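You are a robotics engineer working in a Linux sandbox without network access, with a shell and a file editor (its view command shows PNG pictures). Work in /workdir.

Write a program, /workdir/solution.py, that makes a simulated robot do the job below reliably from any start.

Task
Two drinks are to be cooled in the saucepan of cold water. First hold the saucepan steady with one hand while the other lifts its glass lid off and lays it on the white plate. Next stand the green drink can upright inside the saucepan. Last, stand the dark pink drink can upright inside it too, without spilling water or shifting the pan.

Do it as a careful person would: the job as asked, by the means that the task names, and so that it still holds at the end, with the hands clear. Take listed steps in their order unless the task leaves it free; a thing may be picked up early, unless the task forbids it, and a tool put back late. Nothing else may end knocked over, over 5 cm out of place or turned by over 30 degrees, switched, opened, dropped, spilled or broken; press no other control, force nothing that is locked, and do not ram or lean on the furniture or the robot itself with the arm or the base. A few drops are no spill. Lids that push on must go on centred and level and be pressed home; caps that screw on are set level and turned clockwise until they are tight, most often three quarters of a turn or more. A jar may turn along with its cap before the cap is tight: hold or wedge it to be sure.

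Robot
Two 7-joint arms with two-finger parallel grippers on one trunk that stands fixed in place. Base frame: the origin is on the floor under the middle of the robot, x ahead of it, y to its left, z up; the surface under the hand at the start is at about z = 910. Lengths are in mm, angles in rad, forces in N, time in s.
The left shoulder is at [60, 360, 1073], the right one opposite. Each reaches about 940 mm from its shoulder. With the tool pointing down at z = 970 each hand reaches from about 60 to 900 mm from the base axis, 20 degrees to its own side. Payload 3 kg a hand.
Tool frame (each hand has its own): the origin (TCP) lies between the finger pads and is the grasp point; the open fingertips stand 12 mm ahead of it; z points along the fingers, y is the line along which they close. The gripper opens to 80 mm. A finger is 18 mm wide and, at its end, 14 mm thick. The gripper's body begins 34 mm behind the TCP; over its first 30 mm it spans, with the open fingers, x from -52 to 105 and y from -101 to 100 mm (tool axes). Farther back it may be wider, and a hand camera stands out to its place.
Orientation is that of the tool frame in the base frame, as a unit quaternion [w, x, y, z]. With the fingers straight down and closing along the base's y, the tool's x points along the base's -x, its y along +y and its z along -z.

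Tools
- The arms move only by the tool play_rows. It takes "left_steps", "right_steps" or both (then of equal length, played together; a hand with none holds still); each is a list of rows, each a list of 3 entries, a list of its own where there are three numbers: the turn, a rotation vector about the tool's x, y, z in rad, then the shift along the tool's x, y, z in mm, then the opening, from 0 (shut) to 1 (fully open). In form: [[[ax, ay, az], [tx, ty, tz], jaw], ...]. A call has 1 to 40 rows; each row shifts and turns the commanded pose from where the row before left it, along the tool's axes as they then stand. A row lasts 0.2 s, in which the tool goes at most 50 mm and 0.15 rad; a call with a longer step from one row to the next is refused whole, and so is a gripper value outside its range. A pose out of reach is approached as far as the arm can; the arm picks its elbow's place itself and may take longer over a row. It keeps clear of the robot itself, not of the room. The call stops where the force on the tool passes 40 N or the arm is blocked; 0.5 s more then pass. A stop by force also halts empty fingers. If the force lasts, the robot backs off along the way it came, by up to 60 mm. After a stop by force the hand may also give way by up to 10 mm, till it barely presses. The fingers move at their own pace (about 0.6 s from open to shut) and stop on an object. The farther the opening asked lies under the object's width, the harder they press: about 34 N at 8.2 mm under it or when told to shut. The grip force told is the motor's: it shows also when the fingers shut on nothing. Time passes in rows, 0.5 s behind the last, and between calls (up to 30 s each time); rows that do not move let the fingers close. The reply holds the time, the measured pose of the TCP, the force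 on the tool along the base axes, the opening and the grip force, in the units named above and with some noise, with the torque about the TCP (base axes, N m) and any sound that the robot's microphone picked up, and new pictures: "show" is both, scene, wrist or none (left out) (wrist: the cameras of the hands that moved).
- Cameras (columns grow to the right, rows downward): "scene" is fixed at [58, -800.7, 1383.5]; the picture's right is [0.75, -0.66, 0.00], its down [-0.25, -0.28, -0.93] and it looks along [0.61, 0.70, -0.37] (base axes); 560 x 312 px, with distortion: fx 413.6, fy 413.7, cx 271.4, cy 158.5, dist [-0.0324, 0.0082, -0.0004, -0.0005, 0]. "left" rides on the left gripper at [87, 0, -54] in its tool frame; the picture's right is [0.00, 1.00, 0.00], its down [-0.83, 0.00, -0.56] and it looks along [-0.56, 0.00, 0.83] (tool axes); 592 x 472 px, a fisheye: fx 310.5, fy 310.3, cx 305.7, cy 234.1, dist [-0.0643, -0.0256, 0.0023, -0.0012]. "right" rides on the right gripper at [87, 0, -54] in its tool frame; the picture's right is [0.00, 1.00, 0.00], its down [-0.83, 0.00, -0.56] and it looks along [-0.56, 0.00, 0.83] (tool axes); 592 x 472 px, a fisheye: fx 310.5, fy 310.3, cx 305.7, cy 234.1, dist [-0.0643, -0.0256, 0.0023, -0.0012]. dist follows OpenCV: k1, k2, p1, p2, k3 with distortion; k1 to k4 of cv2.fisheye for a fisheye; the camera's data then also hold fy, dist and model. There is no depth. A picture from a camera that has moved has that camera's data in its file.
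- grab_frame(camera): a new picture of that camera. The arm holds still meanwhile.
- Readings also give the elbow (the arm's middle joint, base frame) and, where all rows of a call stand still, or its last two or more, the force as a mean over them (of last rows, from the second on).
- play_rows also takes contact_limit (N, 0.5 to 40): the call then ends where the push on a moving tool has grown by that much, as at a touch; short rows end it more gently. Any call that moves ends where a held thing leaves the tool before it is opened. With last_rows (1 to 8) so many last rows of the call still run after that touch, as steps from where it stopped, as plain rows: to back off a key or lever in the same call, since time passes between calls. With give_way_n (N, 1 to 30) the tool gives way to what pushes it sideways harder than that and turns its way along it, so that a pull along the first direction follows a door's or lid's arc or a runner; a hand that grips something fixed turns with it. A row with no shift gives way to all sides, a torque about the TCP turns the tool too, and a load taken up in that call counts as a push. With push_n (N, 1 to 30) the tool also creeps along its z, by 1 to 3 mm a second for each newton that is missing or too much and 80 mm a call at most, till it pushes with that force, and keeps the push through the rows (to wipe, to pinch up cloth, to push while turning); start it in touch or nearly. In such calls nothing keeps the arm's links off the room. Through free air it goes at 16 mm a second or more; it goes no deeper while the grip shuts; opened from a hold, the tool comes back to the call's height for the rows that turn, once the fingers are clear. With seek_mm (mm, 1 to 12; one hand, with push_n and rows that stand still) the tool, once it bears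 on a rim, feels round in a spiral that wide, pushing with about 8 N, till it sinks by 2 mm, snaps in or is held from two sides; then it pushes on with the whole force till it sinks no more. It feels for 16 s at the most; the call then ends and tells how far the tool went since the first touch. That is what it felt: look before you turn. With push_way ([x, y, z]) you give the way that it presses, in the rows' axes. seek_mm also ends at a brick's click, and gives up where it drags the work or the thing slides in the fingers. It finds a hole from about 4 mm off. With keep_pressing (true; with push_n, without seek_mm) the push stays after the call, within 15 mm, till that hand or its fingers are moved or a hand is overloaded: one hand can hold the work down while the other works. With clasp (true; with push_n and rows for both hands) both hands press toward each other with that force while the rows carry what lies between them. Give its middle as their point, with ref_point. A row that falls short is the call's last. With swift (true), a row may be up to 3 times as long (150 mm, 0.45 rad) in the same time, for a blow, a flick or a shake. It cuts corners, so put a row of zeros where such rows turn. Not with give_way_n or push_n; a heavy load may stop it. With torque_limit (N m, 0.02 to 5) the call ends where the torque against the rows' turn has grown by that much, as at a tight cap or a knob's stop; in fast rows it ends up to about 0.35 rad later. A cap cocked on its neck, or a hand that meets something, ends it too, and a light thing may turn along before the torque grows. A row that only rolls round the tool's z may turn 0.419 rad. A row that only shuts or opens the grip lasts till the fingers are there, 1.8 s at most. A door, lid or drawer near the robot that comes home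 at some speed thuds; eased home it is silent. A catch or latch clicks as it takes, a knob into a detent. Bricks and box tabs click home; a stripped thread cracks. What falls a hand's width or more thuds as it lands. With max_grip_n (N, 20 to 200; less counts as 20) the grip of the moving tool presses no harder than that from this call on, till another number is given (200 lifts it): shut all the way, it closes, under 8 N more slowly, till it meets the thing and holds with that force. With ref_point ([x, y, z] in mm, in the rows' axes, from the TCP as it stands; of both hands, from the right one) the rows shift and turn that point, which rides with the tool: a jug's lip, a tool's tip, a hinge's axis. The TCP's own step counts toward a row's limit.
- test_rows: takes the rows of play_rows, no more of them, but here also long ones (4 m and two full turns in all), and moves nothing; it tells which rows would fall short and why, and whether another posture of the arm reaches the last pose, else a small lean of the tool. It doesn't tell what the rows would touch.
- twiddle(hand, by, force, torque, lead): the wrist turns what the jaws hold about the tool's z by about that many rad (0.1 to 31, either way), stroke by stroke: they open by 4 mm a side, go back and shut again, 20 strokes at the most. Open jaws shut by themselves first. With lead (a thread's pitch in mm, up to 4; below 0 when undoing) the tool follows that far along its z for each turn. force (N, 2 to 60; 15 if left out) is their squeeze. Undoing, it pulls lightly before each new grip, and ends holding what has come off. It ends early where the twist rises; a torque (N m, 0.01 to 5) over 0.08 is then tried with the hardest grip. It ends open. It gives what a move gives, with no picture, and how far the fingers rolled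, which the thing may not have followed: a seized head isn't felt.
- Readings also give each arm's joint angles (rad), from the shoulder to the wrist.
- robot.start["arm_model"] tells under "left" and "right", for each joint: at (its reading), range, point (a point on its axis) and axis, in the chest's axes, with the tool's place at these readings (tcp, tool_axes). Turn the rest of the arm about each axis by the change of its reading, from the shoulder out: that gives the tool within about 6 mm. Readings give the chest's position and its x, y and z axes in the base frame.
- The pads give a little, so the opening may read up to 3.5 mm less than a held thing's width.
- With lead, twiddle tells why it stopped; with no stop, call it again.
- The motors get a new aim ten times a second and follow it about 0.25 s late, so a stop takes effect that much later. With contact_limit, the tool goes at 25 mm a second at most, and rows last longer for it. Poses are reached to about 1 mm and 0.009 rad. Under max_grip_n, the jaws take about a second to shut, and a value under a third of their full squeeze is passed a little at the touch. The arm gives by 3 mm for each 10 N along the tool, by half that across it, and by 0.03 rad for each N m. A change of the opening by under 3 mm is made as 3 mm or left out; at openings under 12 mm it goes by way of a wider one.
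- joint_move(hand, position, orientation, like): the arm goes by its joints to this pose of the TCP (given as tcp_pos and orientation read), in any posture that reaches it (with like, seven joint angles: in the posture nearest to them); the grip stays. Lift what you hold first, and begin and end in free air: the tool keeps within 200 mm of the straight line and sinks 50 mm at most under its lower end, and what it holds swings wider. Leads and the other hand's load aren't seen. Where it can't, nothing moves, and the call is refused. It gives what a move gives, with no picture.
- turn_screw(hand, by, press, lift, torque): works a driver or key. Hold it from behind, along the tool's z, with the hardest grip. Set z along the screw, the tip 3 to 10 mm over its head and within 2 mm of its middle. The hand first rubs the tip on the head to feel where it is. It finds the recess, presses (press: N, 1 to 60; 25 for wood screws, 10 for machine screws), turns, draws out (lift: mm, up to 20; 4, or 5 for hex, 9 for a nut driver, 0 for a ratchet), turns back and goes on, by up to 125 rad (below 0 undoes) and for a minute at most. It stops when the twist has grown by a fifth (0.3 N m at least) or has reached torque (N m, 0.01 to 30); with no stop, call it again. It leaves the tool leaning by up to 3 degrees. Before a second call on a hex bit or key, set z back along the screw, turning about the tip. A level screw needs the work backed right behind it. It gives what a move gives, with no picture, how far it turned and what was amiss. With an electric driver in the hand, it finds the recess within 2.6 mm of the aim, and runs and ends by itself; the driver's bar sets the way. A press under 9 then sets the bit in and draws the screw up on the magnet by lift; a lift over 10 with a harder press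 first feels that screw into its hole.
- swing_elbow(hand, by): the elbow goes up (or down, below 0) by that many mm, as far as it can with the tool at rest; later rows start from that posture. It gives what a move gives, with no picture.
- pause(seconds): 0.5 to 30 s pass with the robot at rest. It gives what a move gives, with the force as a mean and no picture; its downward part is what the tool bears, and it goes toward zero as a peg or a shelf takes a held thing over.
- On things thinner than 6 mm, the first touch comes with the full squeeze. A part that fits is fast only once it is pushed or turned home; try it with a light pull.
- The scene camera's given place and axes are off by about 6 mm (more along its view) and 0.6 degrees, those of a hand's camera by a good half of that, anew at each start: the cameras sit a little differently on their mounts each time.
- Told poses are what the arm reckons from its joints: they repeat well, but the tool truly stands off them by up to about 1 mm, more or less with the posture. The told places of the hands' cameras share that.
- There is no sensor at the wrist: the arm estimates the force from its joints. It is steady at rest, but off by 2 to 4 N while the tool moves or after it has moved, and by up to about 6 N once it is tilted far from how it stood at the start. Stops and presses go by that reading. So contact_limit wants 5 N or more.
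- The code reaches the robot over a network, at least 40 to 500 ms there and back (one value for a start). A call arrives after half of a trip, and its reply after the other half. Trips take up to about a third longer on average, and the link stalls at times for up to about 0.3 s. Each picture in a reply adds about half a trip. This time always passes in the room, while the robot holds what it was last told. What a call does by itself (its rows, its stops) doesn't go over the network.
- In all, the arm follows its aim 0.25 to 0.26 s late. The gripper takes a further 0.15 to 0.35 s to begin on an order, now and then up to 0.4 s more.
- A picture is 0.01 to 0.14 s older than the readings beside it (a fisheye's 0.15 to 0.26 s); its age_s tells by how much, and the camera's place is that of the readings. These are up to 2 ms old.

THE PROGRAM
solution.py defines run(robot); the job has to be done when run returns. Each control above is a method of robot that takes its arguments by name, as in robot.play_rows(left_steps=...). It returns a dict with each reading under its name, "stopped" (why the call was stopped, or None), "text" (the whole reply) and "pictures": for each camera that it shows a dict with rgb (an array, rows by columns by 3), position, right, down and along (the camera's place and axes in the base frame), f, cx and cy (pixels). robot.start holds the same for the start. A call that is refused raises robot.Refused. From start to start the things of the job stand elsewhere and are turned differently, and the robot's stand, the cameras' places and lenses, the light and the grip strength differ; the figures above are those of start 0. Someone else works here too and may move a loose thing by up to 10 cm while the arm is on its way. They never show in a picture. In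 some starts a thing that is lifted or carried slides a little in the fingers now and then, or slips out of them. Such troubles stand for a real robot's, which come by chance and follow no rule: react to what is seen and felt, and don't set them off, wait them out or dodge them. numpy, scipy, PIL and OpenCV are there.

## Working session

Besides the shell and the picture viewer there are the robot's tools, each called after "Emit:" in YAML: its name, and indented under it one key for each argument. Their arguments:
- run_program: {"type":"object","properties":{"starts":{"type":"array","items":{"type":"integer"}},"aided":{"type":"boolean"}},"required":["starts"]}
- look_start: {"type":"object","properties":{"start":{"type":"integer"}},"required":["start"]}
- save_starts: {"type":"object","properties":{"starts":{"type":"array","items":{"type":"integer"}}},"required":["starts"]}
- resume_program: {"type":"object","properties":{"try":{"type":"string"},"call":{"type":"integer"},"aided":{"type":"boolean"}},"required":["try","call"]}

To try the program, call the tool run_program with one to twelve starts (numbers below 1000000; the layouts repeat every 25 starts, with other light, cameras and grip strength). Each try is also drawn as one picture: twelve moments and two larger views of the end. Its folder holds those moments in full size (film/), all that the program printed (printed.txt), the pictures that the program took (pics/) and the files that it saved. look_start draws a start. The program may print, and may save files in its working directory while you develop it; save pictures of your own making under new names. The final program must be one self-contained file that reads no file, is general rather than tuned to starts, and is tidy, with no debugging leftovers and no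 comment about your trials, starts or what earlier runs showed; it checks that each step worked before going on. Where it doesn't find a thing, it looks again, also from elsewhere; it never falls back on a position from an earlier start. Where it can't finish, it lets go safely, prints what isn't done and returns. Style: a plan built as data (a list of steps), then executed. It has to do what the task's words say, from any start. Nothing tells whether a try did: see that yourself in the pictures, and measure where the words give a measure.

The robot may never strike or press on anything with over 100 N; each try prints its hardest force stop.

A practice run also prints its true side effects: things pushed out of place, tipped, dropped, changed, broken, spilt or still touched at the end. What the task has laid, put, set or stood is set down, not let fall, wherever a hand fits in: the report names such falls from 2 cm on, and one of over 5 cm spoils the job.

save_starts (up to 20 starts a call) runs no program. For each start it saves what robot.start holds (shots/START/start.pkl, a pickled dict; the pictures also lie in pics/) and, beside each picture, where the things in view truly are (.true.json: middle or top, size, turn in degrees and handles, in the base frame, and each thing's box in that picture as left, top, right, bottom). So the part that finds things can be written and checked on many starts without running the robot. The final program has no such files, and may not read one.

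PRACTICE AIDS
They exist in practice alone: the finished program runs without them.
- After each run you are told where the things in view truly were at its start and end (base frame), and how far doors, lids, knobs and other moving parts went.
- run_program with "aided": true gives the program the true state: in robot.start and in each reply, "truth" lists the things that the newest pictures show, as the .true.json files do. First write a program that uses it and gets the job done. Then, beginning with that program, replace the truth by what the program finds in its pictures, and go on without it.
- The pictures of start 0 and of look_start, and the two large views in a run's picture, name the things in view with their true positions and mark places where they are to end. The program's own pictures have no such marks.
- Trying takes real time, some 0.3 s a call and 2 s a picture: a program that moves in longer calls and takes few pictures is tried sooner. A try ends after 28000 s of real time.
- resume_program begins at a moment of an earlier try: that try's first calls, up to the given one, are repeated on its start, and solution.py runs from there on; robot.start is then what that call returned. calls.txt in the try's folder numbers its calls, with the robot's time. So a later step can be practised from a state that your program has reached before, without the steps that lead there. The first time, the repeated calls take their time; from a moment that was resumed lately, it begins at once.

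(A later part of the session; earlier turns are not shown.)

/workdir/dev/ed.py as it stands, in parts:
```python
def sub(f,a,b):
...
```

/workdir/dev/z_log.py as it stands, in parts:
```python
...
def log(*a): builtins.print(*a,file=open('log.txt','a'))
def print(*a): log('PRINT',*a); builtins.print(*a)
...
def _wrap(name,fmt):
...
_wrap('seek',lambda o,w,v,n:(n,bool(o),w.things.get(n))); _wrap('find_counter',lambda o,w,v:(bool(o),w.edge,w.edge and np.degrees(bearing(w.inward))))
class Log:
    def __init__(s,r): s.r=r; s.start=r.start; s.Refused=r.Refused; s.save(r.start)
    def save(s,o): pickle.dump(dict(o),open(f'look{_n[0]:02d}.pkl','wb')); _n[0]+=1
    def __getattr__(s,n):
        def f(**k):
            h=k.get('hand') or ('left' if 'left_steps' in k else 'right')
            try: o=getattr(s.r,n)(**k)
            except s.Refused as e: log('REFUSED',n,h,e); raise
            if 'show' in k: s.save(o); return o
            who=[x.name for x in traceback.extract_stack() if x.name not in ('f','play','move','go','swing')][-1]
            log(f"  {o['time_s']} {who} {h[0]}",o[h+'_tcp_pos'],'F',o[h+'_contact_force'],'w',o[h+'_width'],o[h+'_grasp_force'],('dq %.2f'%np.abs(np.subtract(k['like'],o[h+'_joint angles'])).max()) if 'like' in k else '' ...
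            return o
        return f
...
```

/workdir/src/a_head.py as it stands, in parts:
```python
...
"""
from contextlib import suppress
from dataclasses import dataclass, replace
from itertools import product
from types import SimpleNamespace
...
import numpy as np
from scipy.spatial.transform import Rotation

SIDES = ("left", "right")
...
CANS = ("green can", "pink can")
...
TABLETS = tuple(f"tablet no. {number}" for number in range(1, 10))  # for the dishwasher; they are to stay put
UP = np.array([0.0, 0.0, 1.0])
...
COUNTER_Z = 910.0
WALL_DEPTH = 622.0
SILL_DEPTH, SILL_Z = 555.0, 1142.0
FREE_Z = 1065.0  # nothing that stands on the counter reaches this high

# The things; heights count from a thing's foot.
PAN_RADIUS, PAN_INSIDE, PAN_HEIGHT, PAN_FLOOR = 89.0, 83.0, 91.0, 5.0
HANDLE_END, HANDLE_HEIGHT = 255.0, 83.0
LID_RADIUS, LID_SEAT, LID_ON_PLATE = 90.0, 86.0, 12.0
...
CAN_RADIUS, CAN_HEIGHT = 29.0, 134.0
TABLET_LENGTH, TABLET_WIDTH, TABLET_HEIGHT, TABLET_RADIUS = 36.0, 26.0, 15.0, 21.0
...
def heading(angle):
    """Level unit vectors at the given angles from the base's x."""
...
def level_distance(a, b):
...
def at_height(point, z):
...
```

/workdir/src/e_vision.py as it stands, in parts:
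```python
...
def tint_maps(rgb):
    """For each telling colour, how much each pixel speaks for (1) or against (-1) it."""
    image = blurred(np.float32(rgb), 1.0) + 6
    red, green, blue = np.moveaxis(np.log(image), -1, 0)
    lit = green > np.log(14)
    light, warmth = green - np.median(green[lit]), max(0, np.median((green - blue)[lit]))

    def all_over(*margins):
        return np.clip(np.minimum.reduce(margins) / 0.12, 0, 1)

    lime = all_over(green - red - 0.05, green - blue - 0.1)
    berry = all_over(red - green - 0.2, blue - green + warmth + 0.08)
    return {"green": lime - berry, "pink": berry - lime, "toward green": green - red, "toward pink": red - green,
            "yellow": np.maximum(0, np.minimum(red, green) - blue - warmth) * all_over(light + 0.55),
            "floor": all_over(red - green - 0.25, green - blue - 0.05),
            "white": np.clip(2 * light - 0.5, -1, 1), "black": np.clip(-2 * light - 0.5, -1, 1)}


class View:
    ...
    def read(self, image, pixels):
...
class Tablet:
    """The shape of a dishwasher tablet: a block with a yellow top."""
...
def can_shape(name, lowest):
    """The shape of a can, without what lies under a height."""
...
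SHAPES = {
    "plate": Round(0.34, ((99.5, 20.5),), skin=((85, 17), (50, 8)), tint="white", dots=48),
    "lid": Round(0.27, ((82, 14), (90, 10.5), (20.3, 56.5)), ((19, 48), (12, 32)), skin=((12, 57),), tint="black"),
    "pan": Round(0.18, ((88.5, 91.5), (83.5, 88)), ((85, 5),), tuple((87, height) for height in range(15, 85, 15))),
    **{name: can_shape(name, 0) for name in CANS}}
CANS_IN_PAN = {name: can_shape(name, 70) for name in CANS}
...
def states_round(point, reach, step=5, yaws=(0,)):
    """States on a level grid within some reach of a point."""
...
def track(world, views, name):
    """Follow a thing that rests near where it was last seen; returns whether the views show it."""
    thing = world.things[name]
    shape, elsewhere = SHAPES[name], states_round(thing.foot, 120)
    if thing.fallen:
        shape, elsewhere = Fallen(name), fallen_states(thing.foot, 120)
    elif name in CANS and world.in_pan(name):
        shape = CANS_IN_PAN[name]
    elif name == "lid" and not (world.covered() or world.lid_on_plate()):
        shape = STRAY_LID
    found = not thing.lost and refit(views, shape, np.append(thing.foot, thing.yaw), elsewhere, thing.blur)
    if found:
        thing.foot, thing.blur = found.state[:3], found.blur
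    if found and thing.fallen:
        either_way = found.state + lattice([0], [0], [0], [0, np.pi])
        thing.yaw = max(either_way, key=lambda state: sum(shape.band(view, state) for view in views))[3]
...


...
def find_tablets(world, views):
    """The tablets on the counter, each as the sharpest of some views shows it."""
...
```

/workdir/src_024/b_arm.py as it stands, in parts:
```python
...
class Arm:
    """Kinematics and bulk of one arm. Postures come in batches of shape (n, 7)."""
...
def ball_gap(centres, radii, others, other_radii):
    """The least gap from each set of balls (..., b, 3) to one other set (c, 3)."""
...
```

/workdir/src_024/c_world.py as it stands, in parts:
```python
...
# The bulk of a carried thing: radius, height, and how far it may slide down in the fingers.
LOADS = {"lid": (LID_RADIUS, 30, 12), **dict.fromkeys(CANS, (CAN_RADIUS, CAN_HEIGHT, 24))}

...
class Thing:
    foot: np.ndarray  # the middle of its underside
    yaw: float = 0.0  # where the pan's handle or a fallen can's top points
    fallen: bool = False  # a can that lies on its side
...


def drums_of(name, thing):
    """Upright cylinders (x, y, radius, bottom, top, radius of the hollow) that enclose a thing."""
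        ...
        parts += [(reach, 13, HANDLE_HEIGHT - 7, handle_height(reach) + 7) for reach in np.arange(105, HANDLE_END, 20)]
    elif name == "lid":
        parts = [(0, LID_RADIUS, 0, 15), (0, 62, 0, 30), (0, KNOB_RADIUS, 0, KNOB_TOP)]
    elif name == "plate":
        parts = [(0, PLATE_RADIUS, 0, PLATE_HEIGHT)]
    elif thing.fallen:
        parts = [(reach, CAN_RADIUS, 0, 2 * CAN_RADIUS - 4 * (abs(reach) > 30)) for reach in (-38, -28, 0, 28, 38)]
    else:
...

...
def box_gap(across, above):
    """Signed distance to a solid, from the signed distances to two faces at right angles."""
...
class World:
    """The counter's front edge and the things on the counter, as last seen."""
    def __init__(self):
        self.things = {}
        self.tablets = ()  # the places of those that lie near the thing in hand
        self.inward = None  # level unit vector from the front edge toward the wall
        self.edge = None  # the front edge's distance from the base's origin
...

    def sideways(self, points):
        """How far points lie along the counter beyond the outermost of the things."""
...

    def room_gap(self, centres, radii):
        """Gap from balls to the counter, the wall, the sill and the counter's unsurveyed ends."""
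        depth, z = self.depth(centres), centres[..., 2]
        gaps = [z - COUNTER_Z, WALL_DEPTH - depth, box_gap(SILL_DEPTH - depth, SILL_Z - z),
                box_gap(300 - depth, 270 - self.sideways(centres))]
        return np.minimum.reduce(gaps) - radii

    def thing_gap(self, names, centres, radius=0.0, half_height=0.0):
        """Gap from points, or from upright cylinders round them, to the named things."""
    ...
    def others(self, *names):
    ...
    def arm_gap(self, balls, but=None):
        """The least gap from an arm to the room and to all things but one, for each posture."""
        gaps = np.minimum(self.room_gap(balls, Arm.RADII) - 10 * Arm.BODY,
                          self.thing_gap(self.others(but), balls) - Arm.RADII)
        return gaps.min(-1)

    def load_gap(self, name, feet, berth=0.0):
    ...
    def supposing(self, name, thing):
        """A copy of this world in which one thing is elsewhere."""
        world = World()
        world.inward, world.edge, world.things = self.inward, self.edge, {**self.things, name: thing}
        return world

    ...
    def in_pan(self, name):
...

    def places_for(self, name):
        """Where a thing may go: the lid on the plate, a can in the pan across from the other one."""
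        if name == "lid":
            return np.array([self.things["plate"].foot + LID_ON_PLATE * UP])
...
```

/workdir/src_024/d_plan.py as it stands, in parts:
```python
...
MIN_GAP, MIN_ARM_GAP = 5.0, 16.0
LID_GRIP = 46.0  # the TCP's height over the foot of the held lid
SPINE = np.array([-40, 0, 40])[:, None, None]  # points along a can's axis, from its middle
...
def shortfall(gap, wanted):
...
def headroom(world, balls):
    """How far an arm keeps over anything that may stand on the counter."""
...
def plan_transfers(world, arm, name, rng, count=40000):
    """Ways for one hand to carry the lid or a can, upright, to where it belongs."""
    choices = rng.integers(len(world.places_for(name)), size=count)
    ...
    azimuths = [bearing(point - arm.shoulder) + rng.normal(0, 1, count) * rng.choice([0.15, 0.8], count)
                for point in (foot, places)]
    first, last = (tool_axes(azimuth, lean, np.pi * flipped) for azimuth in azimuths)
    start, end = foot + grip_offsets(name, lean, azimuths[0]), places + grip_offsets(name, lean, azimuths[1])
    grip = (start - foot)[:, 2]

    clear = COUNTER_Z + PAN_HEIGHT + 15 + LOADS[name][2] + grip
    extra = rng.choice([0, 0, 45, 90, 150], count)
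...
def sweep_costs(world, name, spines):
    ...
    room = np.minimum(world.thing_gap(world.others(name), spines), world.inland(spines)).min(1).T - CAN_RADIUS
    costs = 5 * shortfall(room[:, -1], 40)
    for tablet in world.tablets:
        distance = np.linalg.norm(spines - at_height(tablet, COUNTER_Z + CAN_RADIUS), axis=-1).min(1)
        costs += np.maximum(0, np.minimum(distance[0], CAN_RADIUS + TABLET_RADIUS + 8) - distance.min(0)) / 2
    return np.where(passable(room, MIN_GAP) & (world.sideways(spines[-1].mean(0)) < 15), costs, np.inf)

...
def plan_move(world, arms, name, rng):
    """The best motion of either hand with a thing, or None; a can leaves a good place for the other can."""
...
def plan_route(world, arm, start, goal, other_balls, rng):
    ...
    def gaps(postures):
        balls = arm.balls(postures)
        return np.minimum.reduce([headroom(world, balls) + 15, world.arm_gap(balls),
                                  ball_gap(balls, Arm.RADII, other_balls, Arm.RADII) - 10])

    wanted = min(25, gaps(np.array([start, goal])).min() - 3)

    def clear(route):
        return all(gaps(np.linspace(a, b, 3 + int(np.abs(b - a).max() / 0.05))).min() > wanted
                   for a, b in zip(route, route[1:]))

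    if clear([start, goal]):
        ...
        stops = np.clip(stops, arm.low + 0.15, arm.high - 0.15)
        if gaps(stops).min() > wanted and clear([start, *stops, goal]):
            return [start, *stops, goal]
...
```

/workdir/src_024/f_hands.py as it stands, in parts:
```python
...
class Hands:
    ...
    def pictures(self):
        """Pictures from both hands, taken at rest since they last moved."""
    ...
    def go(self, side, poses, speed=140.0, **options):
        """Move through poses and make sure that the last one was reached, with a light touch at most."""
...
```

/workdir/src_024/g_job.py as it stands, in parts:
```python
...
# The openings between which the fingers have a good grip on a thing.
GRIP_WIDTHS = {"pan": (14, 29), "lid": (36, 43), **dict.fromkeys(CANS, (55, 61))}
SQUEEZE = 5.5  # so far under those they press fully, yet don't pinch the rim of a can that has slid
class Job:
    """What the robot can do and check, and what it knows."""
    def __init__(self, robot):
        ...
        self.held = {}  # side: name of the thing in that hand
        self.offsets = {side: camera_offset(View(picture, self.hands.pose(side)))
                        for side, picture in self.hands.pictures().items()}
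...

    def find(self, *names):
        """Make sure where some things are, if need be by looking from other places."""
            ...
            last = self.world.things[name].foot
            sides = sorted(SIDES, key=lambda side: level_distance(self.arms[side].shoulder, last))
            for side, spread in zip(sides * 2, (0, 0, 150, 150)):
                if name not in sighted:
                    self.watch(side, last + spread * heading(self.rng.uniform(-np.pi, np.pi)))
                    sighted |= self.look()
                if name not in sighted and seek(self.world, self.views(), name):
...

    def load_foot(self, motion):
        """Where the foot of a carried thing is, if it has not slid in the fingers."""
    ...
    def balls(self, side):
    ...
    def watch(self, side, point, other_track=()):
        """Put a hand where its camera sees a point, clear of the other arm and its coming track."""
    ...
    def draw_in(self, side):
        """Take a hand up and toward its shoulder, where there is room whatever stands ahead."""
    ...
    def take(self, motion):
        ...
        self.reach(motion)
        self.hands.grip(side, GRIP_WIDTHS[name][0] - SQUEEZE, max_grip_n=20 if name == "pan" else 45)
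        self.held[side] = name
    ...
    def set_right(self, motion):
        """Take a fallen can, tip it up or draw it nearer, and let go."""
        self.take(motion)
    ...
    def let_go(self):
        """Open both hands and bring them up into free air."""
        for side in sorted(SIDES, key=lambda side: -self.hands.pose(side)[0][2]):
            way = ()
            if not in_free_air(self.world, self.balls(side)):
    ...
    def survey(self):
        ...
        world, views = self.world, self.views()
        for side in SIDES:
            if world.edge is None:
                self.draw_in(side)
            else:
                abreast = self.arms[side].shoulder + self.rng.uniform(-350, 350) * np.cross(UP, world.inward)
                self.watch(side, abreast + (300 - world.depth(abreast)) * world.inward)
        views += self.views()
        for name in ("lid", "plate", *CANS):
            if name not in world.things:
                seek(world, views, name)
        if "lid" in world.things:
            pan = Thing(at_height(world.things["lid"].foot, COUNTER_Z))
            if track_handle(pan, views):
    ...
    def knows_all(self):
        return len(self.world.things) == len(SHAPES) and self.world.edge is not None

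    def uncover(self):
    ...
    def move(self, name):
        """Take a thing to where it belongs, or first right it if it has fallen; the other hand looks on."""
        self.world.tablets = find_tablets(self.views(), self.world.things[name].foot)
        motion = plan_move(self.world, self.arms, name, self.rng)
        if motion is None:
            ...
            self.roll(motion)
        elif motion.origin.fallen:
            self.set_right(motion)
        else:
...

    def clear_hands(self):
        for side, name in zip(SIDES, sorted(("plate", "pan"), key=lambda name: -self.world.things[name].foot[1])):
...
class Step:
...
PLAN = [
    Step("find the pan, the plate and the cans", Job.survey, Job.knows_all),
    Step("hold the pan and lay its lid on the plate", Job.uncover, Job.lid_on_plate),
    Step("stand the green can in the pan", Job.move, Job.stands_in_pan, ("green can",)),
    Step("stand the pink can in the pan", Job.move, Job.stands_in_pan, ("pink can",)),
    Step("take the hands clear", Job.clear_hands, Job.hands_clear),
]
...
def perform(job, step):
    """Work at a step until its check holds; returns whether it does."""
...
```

View /workdir/pics/m.png

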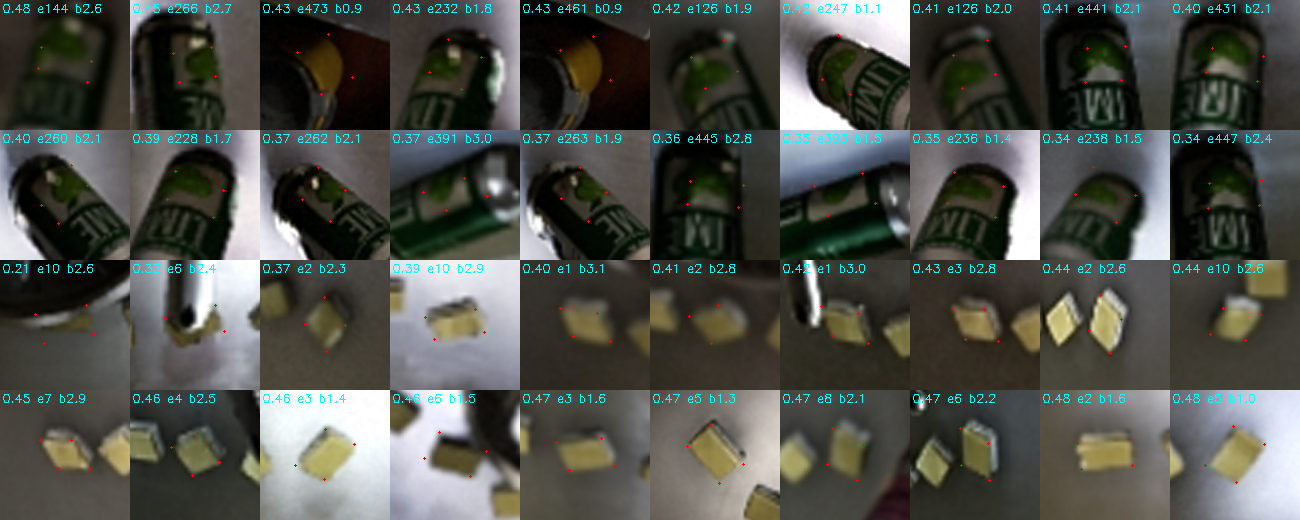

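```bash
cd /workdir; cat > /tmp/e3.py <<'E'
exec(open('/workdir/dev/ed.py').read())
sub('e_vision.py','''"yellow": np.maximum(0, np.minimum(red, green) - blue - warmth) * all_over(light + 0.55),''','''"yellow": pale * np.maximum(0, np.minimum(red, green) - blue - warmth),''')
sub('e_vision.py','''    return {"green": lime''','''    pale = all_over(light + 0.55, 0.24 - np.abs(red - green - 0.06))
    return {"green": lime''')
sub('e_vision.py','''    **{name: can_shape(name, 0) for name in CANS}}''','''    **{name: can_shape(name, 0) for name in CANS}, **dict.fromkeys(TABLETS, Tablet())}''')
sub('e_vision.py','''    elif name in CANS and world.in_pan(name):
        shape = CANS_IN_PAN[name]
''','''    elif name in TABLETS:
        elsewhere = states_round(thing.foot, 18, 3, [thing.yaw])
    elif name in CANS and world.in_pan(name):
        shape = CANS_IN_PAN[name]
''')

# world
sub('a_head.py','''FREE_Z = 1065.0  # nothing that stands on the counter reaches this high
''','''FREE_Z = 1065.0  # nothing that stands on the counter reaches this high
# The cameras look ahead and down, so the arms keep to an aisle; it narrows where furniture may hang.
AISLE, UPPER_AISLE, UPPER_Z = 780.0, 600.0, 1560.0
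''')
sub('c_world.py','''LOADS = {"lid": (LID_RADIUS, 30, 12), **dict.fromkeys(CANS, (CAN_RADIUS, CAN_HEIGHT, 24))}''',
'''LOADS = {"lid": (LID_RADIUS, 30, 12), **dict.fromkeys(CANS, (CAN_RADIUS, CAN_HEIGHT, 24)),
         **dict.fromkeys(TABLETS, (TABLET_RADIUS, TABLET_HEIGHT, 0))}''')
sub('c_world.py','''    yaw: float = 0.0  # where the pan's handle or a fallen can's top points''','''    yaw: float = 0.0  # where the pan's handle, a fallen can's top or a tablet's end points''')
sub('c_world.py','''    elif thing.fallen:
''','''    elif name in TABLETS:
        parts = [(0, TABLET_RADIUS, 0, TABLET_HEIGHT)]
    elif thing.fallen:
''')
sub('c_world.py','''        self.tablets = ()  # the places of those that lie near the thing in hand
''','''        self.homes = {}  # the tablets as they lay at first; they join the things once they are checked on
''')
sub('c_world.py','''        """Gap from balls to the counter, the wall, the sill and the counter's unsurveyed ends."""
        depth, z = self.depth(centres), centres[..., 2]
        gaps = [z - COUNTER_Z, WALL_DEPTH - depth, box_gap(SILL_DEPTH - depth, SILL_Z - z),
                box_gap(300 - depth, 270 - self.sideways(centres))]
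        return np.minimum.reduce(gaps) - radii
''','''        """Gap from an arm's balls to the counter, the wall, the sill and what has not been surveyed."""
        depth, aside, z = self.depth(balls), np.abs(balls[..., 1]), balls[..., 2]
        gaps = [z - COUNTER_Z + 4 * ~Arm.BODY, WALL_DEPTH - depth, box_gap(SILL_DEPTH - depth, SILL_Z - z),
                box_gap(300 - depth, 270 - self.sideways(balls)),
                AISLE - aside, box_gap(UPPER_AISLE - aside, UPPER_Z - z)]
        return np.minimum.reduce(gaps) - Arm.RADII - 10 * Arm.BODY
''')
sub('c_world.py','def room_gap(self, centres, radii):','def room_gap(self, balls):')
sub('c_world.py','''        gaps = np.minimum(self.room_gap(balls, Arm.RADII) - 10 * Arm.BODY,
                          self.thing_gap(self.others(but), balls) - Arm.RADII)
        return gaps.min(-1)
''','''        return np.minimum(self.room_gap(balls), self.thing_gap(self.others(but), balls) - Arm.RADII).min(-1)
''')
sub('c_world.py','''        world = World()
        world.inward, world.edge, world.things = self.inward, self.edge, {**self.things, name: thing}
''','''        world = copy(self)
        world.things = {**self.things, name: thing}
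''')
sub('a_head.py','from contextlib import suppress\n','from contextlib import suppress\nfrom copy import copy\n')
sub('a_head.py','from scipy.spatial','from scipy.optimize import linear_sum_assignment\nfrom scipy.spatial')
sub('c_world.py','''    def places_for(self, name):
        """Where a thing may go: the lid on the plate, a can in the pan across from the other one."""
''','''    def name_tablets(self, tablets):
        """Take in sighted tablets, supposing that as few as may be have moved; returns their names."""
        names, homes = zip(*self.homes.items())
        pairs = linear_sum_assignment(np.sqrt([[disorder(tablet, home) for tablet in tablets] for home in homes]))
        named = {names[row]: tablets[column] for row, column in zip(*pairs)}
        self.things.update(named)
        return list(named)

    def places_for(self, name):
        """Where a thing may go: a tablet home, the lid on the plate, a can in the pan across from the other."""
        if name in TABLETS:
            return np.array([self.homes[name].foot])
''')
sub('c_world.py','''def drums_of(''','''def turn_home(tablet, home):
    """The least turn that lays a tablet as it lay at home."""
    return (home.yaw - tablet.yaw + np.pi / 2) % np.pi - np.pi / 2


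def disorder(tablet, home):
    """How far a tablet is shifted or turned; over 1, it is out of place."""
    return np.hypot(level_distance(tablet.foot, home.foot) / 35, turn_home(tablet, home) / 0.35)


def drums_of(''')

# planning
sub('d_plan.py','''LID_GRIP = 46.0  # the TCP's height over the foot of the held lid''','''LID_GRIP, TABLET_GRIP = 46.0, 15.5  # the TCP's height over the foot of the held thing''')
sub('d_plan.py','''    if name == "lid":
        return np.tile(LID_GRIP * UP, (len(lean), 1))''','''    if name not in CANS:
        return np.tile((LID_GRIP if name == "lid" else TABLET_GRIP) * UP, (len(lean), 1))''')
sub('d_plan.py','to carry the lid or a can, upright, to','to carry a thing, upright, to')
sub('d_plan.py','''                for point in (foot, places)]
''','''                for point in (foot, places)]
    if name in TABLETS:
        square = world.things[name].yaw + np.pi / 2 * rng.integers(4, size=count)
        azimuths = [square, square + turn_home(world.things[name], world.homes[name])]
''')
sub('d_plan.py','''COUNTER_Z + PAN_HEIGHT + 15 + LOADS''','''COUNTER_Z + (TABLET_HEIGHT if name in TABLETS else PAN_HEIGHT) + 15 + LOADS''')
sub('d_plan.py','''    for tablet in world.tablets:
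        distance = np.linalg.norm(spines - at_height(tablet, COUNTER_Z + CAN_RADIUS), axis=-1).min(1)''','''    for tablet in world.homes.values():
        distance = np.linalg.norm(spines - tablet.foot - CAN_RADIUS * UP, axis=-1).min(1)''')

# job
sub('g_job.py','''**dict.fromkeys(CANS, (55, 61))}''','''**dict.fromkeys(CANS, (55, 61)), **dict.fromkeys(TABLETS, (22, 39))}''')
sub('g_job.py','''        self.offsets = {side''','''        self.tablets_noted = False
        self.fumbled = False  # something has gone wrong with a thing in hand
        self.strays = []  # the tablets last seen out of place
        self.offsets = {side''')
sub('g_job.py','''            sides = sorted(SIDES, key=lambda side: level_distance(self.arms[side].shoulder, last))
            for side, spread in zip(sides * 2, (0, 0, 150, 150)):
                if name not in sighted:
                    self.watch(side, last + spread * heading(self.rng.uniform(-np.pi, np.pi)))
''','''            for side, spread in zip(self.sides_near(last) * 2, (0, 0, 150, 150)):
                if name not in sighted:
                    self.watch(side, self.beside(last, spread))
''')
sub('g_job.py','''    def find(self, *names):''','''    def sides_near(self, point):
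        return sorted(SIDES, key=lambda side: level_distance(self.arms[side].shoulder, point))

    def beside(self, point, distance):
        return point + distance * heading(self.rng.uniform(-np.pi, np.pi))

    def find(self, *names):''')
sub('g_job.py','''    def load_foot(self''','''    def sight_tablets(self, expected):
        """The tablets, seen also from over those that are expected or, if none is, from behind the pan."""
        places = [tablet.foot for tablet in expected] or [self.world.things["pan"].foot + 220 * self.world.inward]
        views, middle = self.views(), np.median(places, 0)
        self.watch(self.sides_near(middle)[0], self.beside(middle, 50))
        return find_tablets(self.world, views + self.views())

    def load_foot(self''')
sub('g_job.py','max_grip_n=20 if name == "pan" else 45','max_grip_n=45 if name in ("lid", *CANS) else 20')
sub('g_job.py','''        """Take a fallen can, tip it up or draw it nearer, and let go."""''','''        """Take a fallen can or a stray tablet, move it close over the counter, and let go."""''')
sub('g_job.py','''        """Open both hands and bring them up into free air."""
''','''        """Open both hands and bring them up into free air."""
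        self.fumbled |= any(name in LOADS for name in self.held.values())
''')
sub('g_job.py','''        for side in SIDES:
            if world.edge is None:
                self.draw_in(side)
            else:
                abreast = self.arms[side].shoulder + self.rng.uniform(-350, 350) * np.cross(UP, world.inward)
                self.watch(side, abreast + (300 - world.depth(abreast)) * world.inward)
''','''        if world.edge is None:
            for side in SIDES:
                self.draw_in(side)
        elif "lid" in world.things and "pan" not in world.things:
            point = self.beside(world.things["lid"].foot - 120 * heading(0), 70)  # the cameras see little behind them
            self.watch(self.sides_near(point)[0], point)
        else:
            for side in SIDES:
                abreast = 0.7 * self.arms[side].shoulder
                self.watch(side, self.beside(abreast + (250 - world.depth(abreast)) * world.inward, 180))
''')
sub('g_job.py','''        return len(self.world.things) == len(SHAPES) and self.world.edge is not None
''','''        return {"pan", "plate", *CANS} <= set(self.world.things) and self.world.edge is not None

    def note_tablets(self):
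        self.world.homes = dict(zip(TABLETS, find_tablets(self.world, self.views())))
        self.tablets_noted = True
        self.world.homes = dict(zip(TABLETS, self.sight_tablets(self.world.homes.values())))

    def knows_tablets(self):
        return self.tablets_noted
''')
sub('g_job.py','''        self.world.tablets = find_tablets(self.views(), self.world.things[name].foot)
''','')
sub('g_job.py','''        elif motion.origin.fallen:
''','''        elif motion.origin.fallen or name in TABLETS:
''')
sub('g_job.py','''    def clear_hands(self):''','''    def tidy(self):
        """Lay back that stray tablet whose home is the least crowded."""
        world = self.world
        if self.strays:
            self.move(max(self.strays, key=lambda name: world.thing_gap(world.others(name), world.homes[name].foot)))

    def tablets_in_place(self):
        """Whether the tablets lie as at first; only a thing that got out of hand can have knocked them."""
        world = self.world
        if not (self.fumbled and world.homes):
            return True
        names = world.name_tablets(self.sight_tablets(world.homes.values()))
        self.strays = [name for name in names if disorder(world.things[name], world.homes[name]) > 1]
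        return len(names) == len(world.homes) and not self.strays

    def clear_hands(self):''')
sub('g_job.py','''    Step("hold the pan''','''    Step("note how the tablets lie", Job.note_tablets, Job.knows_tablets),
    Step("hold the pan''')
sub('g_job.py','''    Step("take the hands''','''    Step("lay back any tablet that was knocked", Job.tidy, Job.tablets_in_place),
    Step("take the hands''')
E
python3 /tmp/e3.py; export OMP_NUM_THREADS=1 OPENBLAS_NUM_THREADS=1; python3 dev/w42.py 0 & python3 dev/w42.py 1; wait; python3 dev/w43.py | head -12
(python3 dev/tplan.py $(seq 0 12) > /tmp/p0 2>&1 &) ; python3 dev/tplan.py $(seq 13 24) > /tmp/p1 2>&1; sleep 15; cat /tmp/p0 /tmp/p1 | sed 's/ cam-\?[0-9.]*//g; s/ h1[0-9]*//g'
```

```text
467 35.97494292259216
556 40.908318519592285
975 48
false scores [0.44 0.38 0.37 0.36 0.32 0.32 0.31 0.3  0.3  0.3  0.28 0.28 0.26 0.25 0.24]
true score pct [0.29 0.39 0.43 0.47 0.51 0.58]
0 1 154 pos [3.21 7.01 9.41] ang [1.02 3.77 4.67 5.21]
1 1.3 201 pos [ 3.56  7.81 10.37] ang [1.5  4.6  6.38 7.  ]
1.3 1.7 220 pos [ 3.53  8.73 11.45] ang [ 1.82  6.31  9.11 89.78]
1.7 2.2 211 pos [ 4.15  9.65 16.67] ang [ 1.75  6.34 13.65 83.67]
2.2 3 119 pos [ 4.45 11.23 14.65] ang [ 2.69  8.86 22.04 26.38]
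3 9 22 pos [ 3.08  9.05 16.85] ang [ 3.65 23.01 73.28 86.44]
('011_start18', 10, 'right', np.int64(1)) [  3.54 -89.78   0.51   1.57] [ 776.98 -231.84  910.      0.44]
('011_start18', 17, 'left', np.int64(0)) [ 8.07 14.12  0.47  2.58] [ 771.93 -289.8   910.      1.82]
('020_start308018', 1, 'left', np.int64(0)) [ 2.85 10.3   0.46  2.94] [ 782.69 -290.93  910.      1.75]
 0 hold r c1.0 lean12 sl-10 lid l c0.6 lean27 gap45 | l c1.0 lean25 | l c1.2 lean26 16s
 1 hold r c0.6 lean1 lid l c0.3 lean0 gap61 | l c1.3 lean20 | l c1.3 lean30 14s
 2 hold r c0.9 lean6 sl5 lid l c0.3 lean4 gap59 | l c4.3 lean54 | r c2.0 lean18 13s
 3 hold r c1.6 lean7 lid l c0.6 lean22 gap52 | l c1.3 lean0 | l c1.3 lean22 16s
 4 hold r c0.6 lean0 lid l c0.4 lean13 gap58 | r c5.9 lean55 | l c1.2 lean28 15s
 5 hold r c1.4 lean1 lid l c1.0 lean31 gap45 | l c1.4 lean27 | r c2.6 lean46 15s
 6 hold r c3.8 lean44 sl-30 lid l c2.8 lean36 gap43 | l c1.7 lean45 | r c1.9 lean15 67s
 7 hold r c0.8 lean9 lid l c0.6 lean27 gap58 | l c1.1 lean23 | r c3.3 lean53 9s
 8 hold r c1.6 lean21 sl-19 lid l c1.1 lean27 gap54 | l c1.2 lean38 | r c3.5 lean51 9s
 9 hold r c0.6 lean7 lid l c0.5 lean13 gap55 | l c1.2 lean26 | l c1.4 lean35 15s
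10 hold r c1.9 lean2 lid l c0.9 lean29 gap52 | l c1.1 lean20 | l c1.5 lean23 14s
11 hold r c0.6 lean1 lid l c0.3 lean0 gap61 | l c1.1 lean28 | r c1.4 lean35 14s
13 hold r c1.7 lean21 sl-19 lid l c0.9 lean31 gap47 | l c1.2 lean20 | l c1.4 lean32 17s
14 hold r c6.4 lean62 sl59 lid l c1.9 lean24 gap43 | l c1.0 lean26 | r c2.7 lean35 65s
15 hold r c2.5 lean35 sl-35 lid l c0.5 lean22 gap52 | l c2.5 lean46 | r c1.8 lean35 8s
16 hold l c2.4 lean40 sl40 lid r c0.6 lean0 gap44 | l c2.8 lean43 | l c1.8 lean31 30s
17 hold r c0.6 lean1 lid l c0.4 lean17 gap59 | l c1.4 lean35 | r c2.3 lean22 11s
18 hold l c1.9 lean29 lid r c0.4 lean7 gap46 | l c1.0 lean19 | r c2.2 lean32 15s
19 hold l c1.5 lean22 lid r c0.6 lean5 gap59 | l c1.7 lean29 | l c1.5 lean34 16s
20 hold r c3.5 lean53 sl-53 lid l c0.4 lean5 gap54 | l c1.1 lean3 | l c1.7 lean35 12s
21 hold r c1.1 lean2 lid l c0.4 lean0 gap72 | l c1.1 lean0 | l c1.9 lean41 11s
22 hold r c0.6 lean0 lid l c0.3 lean2 gap67 | r c1.6 lean28 | r c1.9 lean39 9s
23 hold r c1.2 lean17 lid l c0.6 lean17 gap51 | l c1.3 lean38 | r c2.0 lean21 9s
24 hold r c4.4 lean51 sl-48 lid l c2.5 lean28 gap43 | l c1.8 lean33 | l c1.4 lean35 17s
```

```bash
cd /workdir; tail -1 /tmp/p0 | cut -c1-150; cat > /tmp/e4.py <<'E'
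exec(open('/workdir/dev/ed.py').read())
sub('a_head.py','''# The cameras look ahead and down, so the arms keep to an aisle; it narrows where furniture may hang.
''','''# The cameras look ahead and down, so the arms keep to an aisle at right angles to the counter.
# Its half-width is less from the height on at which furniture may hang.
''')
s=open('/workdir/src/c_world.py').read()
a=s.index('    def sideways'); b=s.index('    def thing_gap')
s=s[:a]+'''    def along(self, points):
        return points @ np.cross(UP, self.inward)

    def sideways(self, points):
        """How far points lie along the counter beyond the outermost of the things."""
        spread = [self.along(thing.foot) for thing in self.things.values()]
        return np.maximum(self.along(points) - max(spread), min(spread) - self.along(points))

    def room_gaps(self, balls):
        """An arm's gaps to the counter, the wall, the sill and each space that has not been surveyed."""
        depth, aside, z = self.depth(balls), np.abs(self.along(balls)), balls[..., 2]
        gaps = [z - COUNTER_Z + 4 * ~Arm.BODY, WALL_DEPTH - depth, box_gap(SILL_DEPTH - depth, SILL_Z - z),
                box_gap(300 - depth, 270 - self.sideways(balls)),
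                AISLE - aside, box_gap(UPPER_AISLE - aside, UPPER_Z - z)]
        return [(gap - Arm.RADII - 10 * Arm.BODY).min(-1) for gap in gaps]

'''+s[b:]
open('/workdir/src/c_world.py','w').write(s)
sub('c_world.py','''        return np.minimum(self.room_gap(balls), self.thing_gap(self.others(but), balls) - Arm.RADII).min(-1)
''','''        to_things = (self.thing_gap(self.others(but), balls) - Arm.RADII).min(-1)
        return np.minimum.reduce([to_things, *self.room_gaps(balls)])
''')
sub('d_plan.py','''        return np.minimum.reduce([headroom(world, balls) + 15, world.arm_gap(balls),
                                  ball_gap(balls, Arm.RADII, other_balls, Arm.RADII) - 10])

    wanted = min(25, gaps(np.array([start, goal])).min() - 3)

    def clear(route):
        return all(gaps(np.linspace(a, b, 3 + int(np.abs(b - a).max() / 0.05))).min() > wanted
                   for a, b in zip(route, route[1:]))
''','''        return np.min([headroom(world, balls) + 15, world.arm_gap(balls), *world.room_gaps(balls),
                       ball_gap(balls, Arm.RADII, other_balls, Arm.RADII) - 10], 1)

    wanted = np.minimum(25, gaps(np.array([start, goal])) - 3)

    def clear(route):
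        return all(all(gaps(np.linspace(a, b, 3 + int(np.abs(b - a).max() / 0.05))) > wanted)
                   for a, b in zip(route, route[1:]))
''')
sub('d_plan.py','if gaps(stops).min() > wanted and','if all(gaps(stops) > wanted) and')
sub('d_plan.py','''    costs = 5 * shortfall(room[:, -1], 40)
    for tablet in world.homes.values():
        distance = np.linalg.norm(spines - tablet.foot - CAN_RADIUS * UP, axis=-1).min(1)
        costs += np.maximum(0, np.minimum(distance[0], CAN_RADIUS + TABLET_RADIUS + 8) - distance.min(0)) / 2
''','''    shove = 0
    for tablet in [*world.homes.values(), *world.tablets]:
        distance = np.linalg.norm(spines - tablet.foot - CAN_RADIUS * UP, axis=-1).min(1)
        shove = np.maximum(shove, np.minimum(distance[0], CAN_RADIUS + TABLET_RADIUS + 9) - distance.min(0))
    costs = 5 * shortfall(room[:, -1], 40) + shove / 2
''')
sub('c_world.py','''        self.inward = None''','''        self.tablets = []  # those in sight of late, not told apart
        self.inward = None''')
sub('g_job.py','''        motion = plan_move(''','''        if self.world.things[name].fallen:
            self.world.tablets = find_tablets(self.world, self.views())
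        motion = plan_move(''')
E
python3 /tmp/e4.py
cat > dev/z_tab.py <<'E'

# practice fixture: moves tablets off their places, then lets the step put them back
def _tt(job,tag):
    job.hands.pictures(); log('TABS',tag,[(o['centre'][:2],o['yaw'],o['tilt']) for o in job.hands.readings.get('truth') or [] if 'tablet' in o['name']])
def _run(robot):
    job=Job(robot); w=job.world; rng=np.random.default_rng(int(robot.start['left_tcp_pos'][0]*10))
    for step in PLAN[:5]: print(step.words,perform(job,step))
    homes=dict(w.homes); log('HOMES',[(t.foot,round(np.degrees(t.yaw)),round(t.blur,1)) for t in homes.values()])
    job.fumbled=True; print('in place',job.tablets_in_place()); _tt(job,'before')
    for name in rng.permutation(list(homes))[:2]:
        name=str(name)
        for _ in range(200):
            p=homes[name].foot+rng.uniform(10,130)*heading(rng.uniform(-3.14,3.14))
            if w.thing_gap(w.others(name),p+7*UP)<35 or w.along(p)<min(w.along(t.foot) for t in homes.values())-80: continue
            w.homes={**homes,name:Thing(p,homes[name].yaw+rng.uniform(-1.3,1.3))}
            if plan_move(w,job.arms,name,rng): break
        try: job.move(name); w.things[name]=replace(w.homes[name])
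        except Trouble as e: print('FIXTURE',e); job.let_go()
    w.homes=homes; job.tablets_in_place(); _tt(job,'knocked'); log('STRAYS',job.strays)
    for step in PLAN[5:]+PLAN: 
        if not perform(job,step): print('FAILED',step.words)
    _tt(job,'after')
E
python3 - <<'E'
s=open('/workdir/dev/z_log.py').read()
if 'find_tablets' not in s:
    s=s.replace("class Log:","_wrap('find_tablets',lambda o,*a:[(round(t.foot[0]),round(t.foot[1]),round(np.degrees(t.yaw)),round(float(t.blur),1)) for t in o]); _wrap('plan_route',lambda o,*a:len(o))\nclass Log:")
    open('/workdir/dev/z_log.py','w').write(s)
E
python3 dev/bt.py tab
```

```text
11 hold r c0.6 lean1 cam0.0 lid l c0.3 lean0 cam0.0 h1074 gap61 | l c1.1 lean28 cam-0.5 h1152 | r c1.4 lean35 cam-0.6 h1153 14s
```

Emit:
run_program:
  starts: [505010,130020,19,13]
  aided: true

```text
start 505010: the program ran to its end; ended at 362 s after 143 calls; force stops 0; side effects: none; picture: runs/029_start505010/film.png
truly, at the start (base frame, mm): saucepan middle [355.0, -146.0, 959.0], turned 165.0 degrees; saucepan lid middle [436.0, -167.0, 1025.0], turned 165.0 degrees; greasy plate middle [491.0, 316.0, 920.0], turned 7.0 degrees; drink can middle [659.0, 106.0, 977.0], turned -87.0 degrees; drink can middle [865.0, 74.0, 977.0], turned 41.0 degrees; dishwasher tablet middle [730.0, -241.0, 917.0], turned 90.0 degrees; dishwasher tablet middle [730.0, -181.0, 917.0], turned 115.0 degrees; dishwasher tablet middle [730.0, -121.0, 917.0], turned 140.0 degrees
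truly, at the end (base frame, mm): saucepan middle [355.0, -146.0, 959.0], turned 165.0 degrees; saucepan lid middle [491.0, 317.0, 952.0], turned -107.0 degrees; greasy plate middle [491.0, 316.0, 920.0], turned 7.0 degrees; drink can middle [454.0, -197.0, 982.0], turned -88.0 degrees; saucepan top [436.0, -167.0, 915.0], turned 165.0 degrees; drink can middle [417.0, -134.0, 982.0], turned -22.0 degrees; dishwasher tablet middle [730.0, -181.0, 917.0], turned 115.0 degrees; dishwasher tablet middle [729.0, -241.0, 917.0], turned 94.0 degrees; dishwasher tablet middle [730.0, -120.0, 917.0], turned 136.0 degrees
truly, parts that move: top kitchen sink unit drawer slides from 0 (shut) to 475 (open) mm: 0 at the start, 0 to 0 on the way, 0 at the end; second kitchen sink unit drawer slides from 0 (shut) to 475 (open) mm: 0 at the start, 0 to 0 on the way, 0 at the end; third kitchen sink unit drawer slides from 0 (shut) to 475 (open) mm: 0 at the start, 0 to 0 on the way, 0 at the end
find the pan, the plate and the cans True
note how the tablets lie True
hold the pan and lay its lid on the plate True
stand the green can in the pan True
stand the pink can in the pan True
in place True

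start 130020: the program ran to its end; ended at 570 s after 305 calls; force stops 0; side effects: dishwasher tablet was pushed out of place; dishwasher tablet was pushed out of place; picture: runs/029_start130020/film.png
truly, at the start (base frame, mm): saucepan middle [711.0, 188.0, 959.0], turned -19.0 degrees; saucepan lid middle [633.0, 216.0, 1025.0], turned -19.0 degrees; greasy plate middle [348.0, 666.0, 920.0], turned 104.0 degrees; drink can middle [637.0, 511.0, 977.0], turned -48.0 degrees; saucepan top [633.0, 216.0, 915.0], turned -19.0 degrees; drink can middle [878.0, 499.0, 977.0], turned -163.0 degrees
truly, at the end (base frame, mm): saucepan middle [712.0, 188.0, 959.0], turned -20.0 degrees; saucepan lid middle [349.0, 666.0, 952.0], turned 15.0 degrees; greasy plate middle [348.0, 666.0, 920.0], turned 104.0 degrees; drink can middle [667.0, 217.0, 982.0], turned -72.0 degrees; saucepan top [634.0, 216.0, 915.0], turned -20.0 degrees; drink can middle [593.0, 215.0, 982.0], turned 140.0 degrees; dishwasher tablet middle [780.0, 509.0, 917.0], turned 121.0 degrees; dishwasher tablet middle [806.0, 454.0, 917.0], turned 110.0 degrees; dishwasher tablet middle [792.0, 381.0, 917.0], turned 135.0 degrees; bake-off oven temperature dial middle [577.0, -565.0, 1092.0], turned to -0.0 degrees (shut 0.0, open 270.0)
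truly, parts that move: top kitchen sink unit drawer slides from 0 (shut) to 475 (open) mm: 0 at the start, 0 to 0 on the way, 0 at the end; second kitchen sink unit drawer slides from 0 (shut) to 475 (open) mm: 0 at the start, 0 to 0 on the way, 0 at the end; tap spout turns from 0 (shut) to 60 (open) degrees: 0 at the start, 0 to 0 on the way, 0 at the end; third kitchen sink unit drawer slides from 0 (shut) to 475 (open) mm: 0 at the start, 0 to 0 on the way, 0 at the end; bake-off oven door turns from 0 (shut) to 88 (open) degrees: -0 at the start, -0 to -0 on the way, -0 at the end; bake-off oven temperature dial turns from 0 (shut) to 270 (open) degrees: -0 at the start, -0 to -0 on the way, -0 at the end; bake-off oven timer dial turns from 0 (shut) to 270 (open) degrees: 0 at the start, 0 to 0 on the way, 0 at the end
tand the green can in the pan True
stand the pink can in the pan True
in place True
Trying to lay back any tablet that was knocked: neither hand has a way to move the tablet no. 1.
Trying to lay back any tablet that was knocked: neither hand has a way to move the tablet no. 1.
Trying to lay back any tablet that was knocked: neither hand has a way to move the tablet no. 1.
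Trying to lay back any tablet that was knocked: neither hand has a way to move the tablet no. 1.
Trying to lay back any tablet that was knocked: neither hand has a way to move the tablet no. 1.
Trying to lay back any tablet that was knocked: neither hand has a way to move the tablet no. 1.
Trying to lay back any tablet that was knocked: neither hand has a way to move the tablet no. 1.
Trying to lay back any tablet that was knocked: neither hand has a way to move the tablet no. 1.
Trying to lay back any tablet that was knocked: neither hand has a way to move the tablet no. 1.
Trying to lay back any tablet that was knocked: neither hand has a way to move the tablet no. 1.
Trying to lay back any tablet that was knocked: neither hand has a way to move the tablet no. 1.
Trying to lay back any tablet that was knocked: neither hand has a way to move the tablet no. 1.
FAILED lay back any tablet that was knocked
Trying to lay back any tablet that was knocked: neither hand has a way to move the tablet no. 1.
Trying to lay back any tablet that was knocked: neither hand has a way to move the tablet no. 1.
Trying to lay back any tablet that was knocked: neither hand has a way to move the tablet no. 1.
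Trying to lay back any tablet that was knocked: neither hand has a way to move the tablet no. 1.
Trying to lay back any tablet that was knocked: neither hand has a way to move the tablet no. 1.
Trying to lay back any tablet that was knocked: neither hand has a way to move the tablet no. 1.
Trying to lay back any tablet that was knocked: neither hand has a way to move the tablet no. 1.
Trying to lay back any tablet that was knocked: neither hand has a way to move the tablet no. 1.
Trying to lay back any tablet that was knocked: neither hand has a way to move the tablet no. 1.
Trying to lay back any tablet that was knocked: neither hand has a way to move the tablet no. 1.
Trying to lay back any tablet that was knocked: neither hand has a way to move the tablet no. 1.
Trying to lay back any tablet that was knocked: neither hand has a way to move the tablet no. 1.
FAILED lay back any tablet that was knocked

start 19: the program ran to its end; ended at 698 s after 330 calls; force stops 0; side effects: dishwasher tablet was pushed out of place; dishwasher tablet was pushed out of place; picture: runs/029_start19/film.png
truly, at the start (base frame, mm): saucepan middle [386.0, -132.0, 959.0], turned 148.0 degrees; saucepan lid middle [457.0, -176.0, 1025.0], turned 148.0 degrees; greasy plate middle [466.0, 260.0, 920.0], turned 102.0 degrees; drink can middle [778.0, 231.0, 977.0], turned -102.0 degrees; saucepan top [457.0, -176.0, 915.0], turned 148.0 degrees; drink can middle [779.0, -1.0, 977.0], turned -74.0 degrees; dishwasher tablet middle [630.0, -240.0, 917.0], turned 90.0 degrees; dishwasher tablet middle [630.0, -180.0, 917.0], turned 115.0 degrees; dishwasher tablet middle [630.0, -120.0, 917.0], turned 140.0 degrees
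truly, at the end (base frame, mm): saucepan middle [385.0, -132.0, 959.0], turned 149.0 degrees; saucepan lid middle [465.0, 258.0, 952.0], turned 163.0 degrees; greasy plate middle [466.0, 260.0, 920.0], turned 102.0 degrees; drink can middle [436.0, -208.0, 982.0], turned 134.0 degrees; saucepan top [457.0, -176.0, 915.0], turned 149.0 degrees; drink can middle [476.0, -146.0, 982.0], turned 148.0 degrees; dishwasher tablet middle [633.0, -122.0, 926.0], turned 135.0 degrees; dishwasher tablet middle [630.0, -240.0, 917.0], turned 90.0 degrees; dishwasher tablet middle [599.0, -105.0, 917.0], turned 101.0 degrees; tap spout middle [742.0, 704.0, 1182.0], turned to 0.0 degrees (shut 0.0, open 60.0)
truly, parts that move: top kitchen sink unit drawer slides from 0 (shut) to 475 (open) mm: 0 at the start, 0 to 0 on the way, 0 at the end; second kitchen sink unit drawer slides from 0 (shut) to 475 (open) mm: 0 at the start, 0 to 0 on the way, 0 at the end; tap lever turns from 0 (shut) to 40 (open) degrees: -0 at the start, -0 to -0 on the way, -0 at the end; third kitchen sink unit drawer slides from 0 (shut) to 475 (open) mm: 0 at the start, 0 to 0 on the way, 0 at the end; tap spout turns from 0 (shut) to 60 (open) degrees: 0 at the start, 0 to 0 on the way, 0 at the end
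 the plate True
stand the green can in the pan True
Trying to stand the pink can in the pan: the grip on the pink can is not sound.
stand the pink can in the pan True
in place True
Trying to lay back any tablet that was knocked: neither hand has a way to move the tablet no. 1.
Trying to lay back any tablet that was knocked: neither hand has a way to move the tablet no. 1.
Trying to lay back any tablet that was knocked: neither hand has a way to move the tablet no. 1.
Trying to lay back any tablet that was knocked: neither hand has a way to move the tablet no. 1.
Trying to lay back any tablet that was knocked: neither hand has a way to move the tablet no. 1.
Trying to lay back any tablet that was knocked: neither hand has a way to move the tablet no. 1.
Trying to lay back any tablet that was knocked: neither hand has a way to move the tablet no. 1.
Trying to lay back any tablet that was knocked: neither hand has a way to move the tablet no. 1.
Trying to lay back any tablet that was knocked: neither hand has a way to move the tablet no. 1.
Trying to lay back any tablet that was knocked: neither hand has a way to move the tablet no. 1.
Trying to lay back any tablet that was knocked: neither hand has a way to move the tablet no. 1.
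Trying to lay back any tablet that was knocked: neither hand has a way to move the tablet no. 1.
FAILED lay back any tablet that was knocked
Trying to lay back any tablet that was knocked: neither hand has a way to move the tablet no. 1.
Trying to lay back any tablet that was knocked: neither hand has a way to move the tablet no. 1.
Trying to lay back any tablet that was knocked: neither hand has a way to move the tablet no. 1.
Trying to lay back any tablet that was knocked: neither hand has a way to move the tablet no. 1.
Trying to lay back any tablet that was knocked: neither hand has a way to move the tablet no. 1.
Trying to lay back any tablet that was knocked: neither hand has a way to move the tablet no. 1.
Trying to lay back any tablet that was knocked: neither hand has a way to move the tablet no. 1.
Trying to lay back any tablet that was knocked: neither hand has a way to move the tablet no. 1.
Trying to lay back any tablet that was knocked: neither hand has a way to move the tablet no. 1.
Trying to lay back any tablet that was knocked: neither hand has a way to move the tablet no. 1.
Trying to lay back any tablet that was knocked: neither hand has a way to move the tablet no. 1.
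FAILED lay back any tablet that was knocked

start 13: the program ran to its end; ended at 325 s after 115 calls; force stops 0; side effects: none; picture: runs/029_start13/film.png
truly, at the start (base frame, mm): saucepan middle [591.0, -155.0, 959.0], turned 10.0 degrees; saucepan lid middle [509.0, -171.0, 1025.0], turned 11.0 degrees; greasy plate middle [631.0, 223.0, 920.0], turned 180.0 degrees; drink can middle [801.0, 339.0, 977.0], turned -126.0 degrees; saucepan top [509.0, -170.0, 915.0], turned 10.0 degrees; drink can middle [833.0, -16.0, 977.0], turned 3.0 degrees; dishwasher tablet middle [830.0, -231.0, 917.0], turned 115.0 degrees; dishwasher tablet middle [830.0, -291.0, 917.0], turned 90.0 degrees; dishwasher tablet middle [830.0, -171.0, 917.0], turned 140.0 degrees
truly, at the end (base frame, mm): saucepan middle [591.0, -156.0, 959.0], turned 10.0 degrees; saucepan lid middle [631.0, 221.0, 952.0], turned 59.0 degrees; greasy plate middle [631.0, 223.0, 920.0], turned -180.0 degrees; drink can middle [527.0, -203.0, 982.0], turned 176.0 degrees; drink can middle [490.0, -144.0, 982.0], turned -23.0 degrees
truly, parts that move: top kitchen sink unit drawer slides from 0 (shut) to 475 (open) mm: 0 at the start, 0 to 0 on the way, 0 at the end; second kitchen sink unit drawer slides from 0 (shut) to 475 (open) mm: 0 at the start, 0 to 0 on the way, 0 at the end; tap spout turns from 0 (shut) to 60 (open) degrees: 0 at the start, 0 to 0 on the way, 0 at the end; tap lever turns from 0 (shut) to 40 (open) degrees: -0 at the start, -0 to -0 on the way, -0 at the end
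find the pan, the plate and the cans True
note how the tablets lie True
hold the pan and lay its lid on the plate True
stand the green can in the pan True
stand the pink can in the pan True
in place True
FIXTURE neither hand has a way to move the tablet no. 3
```

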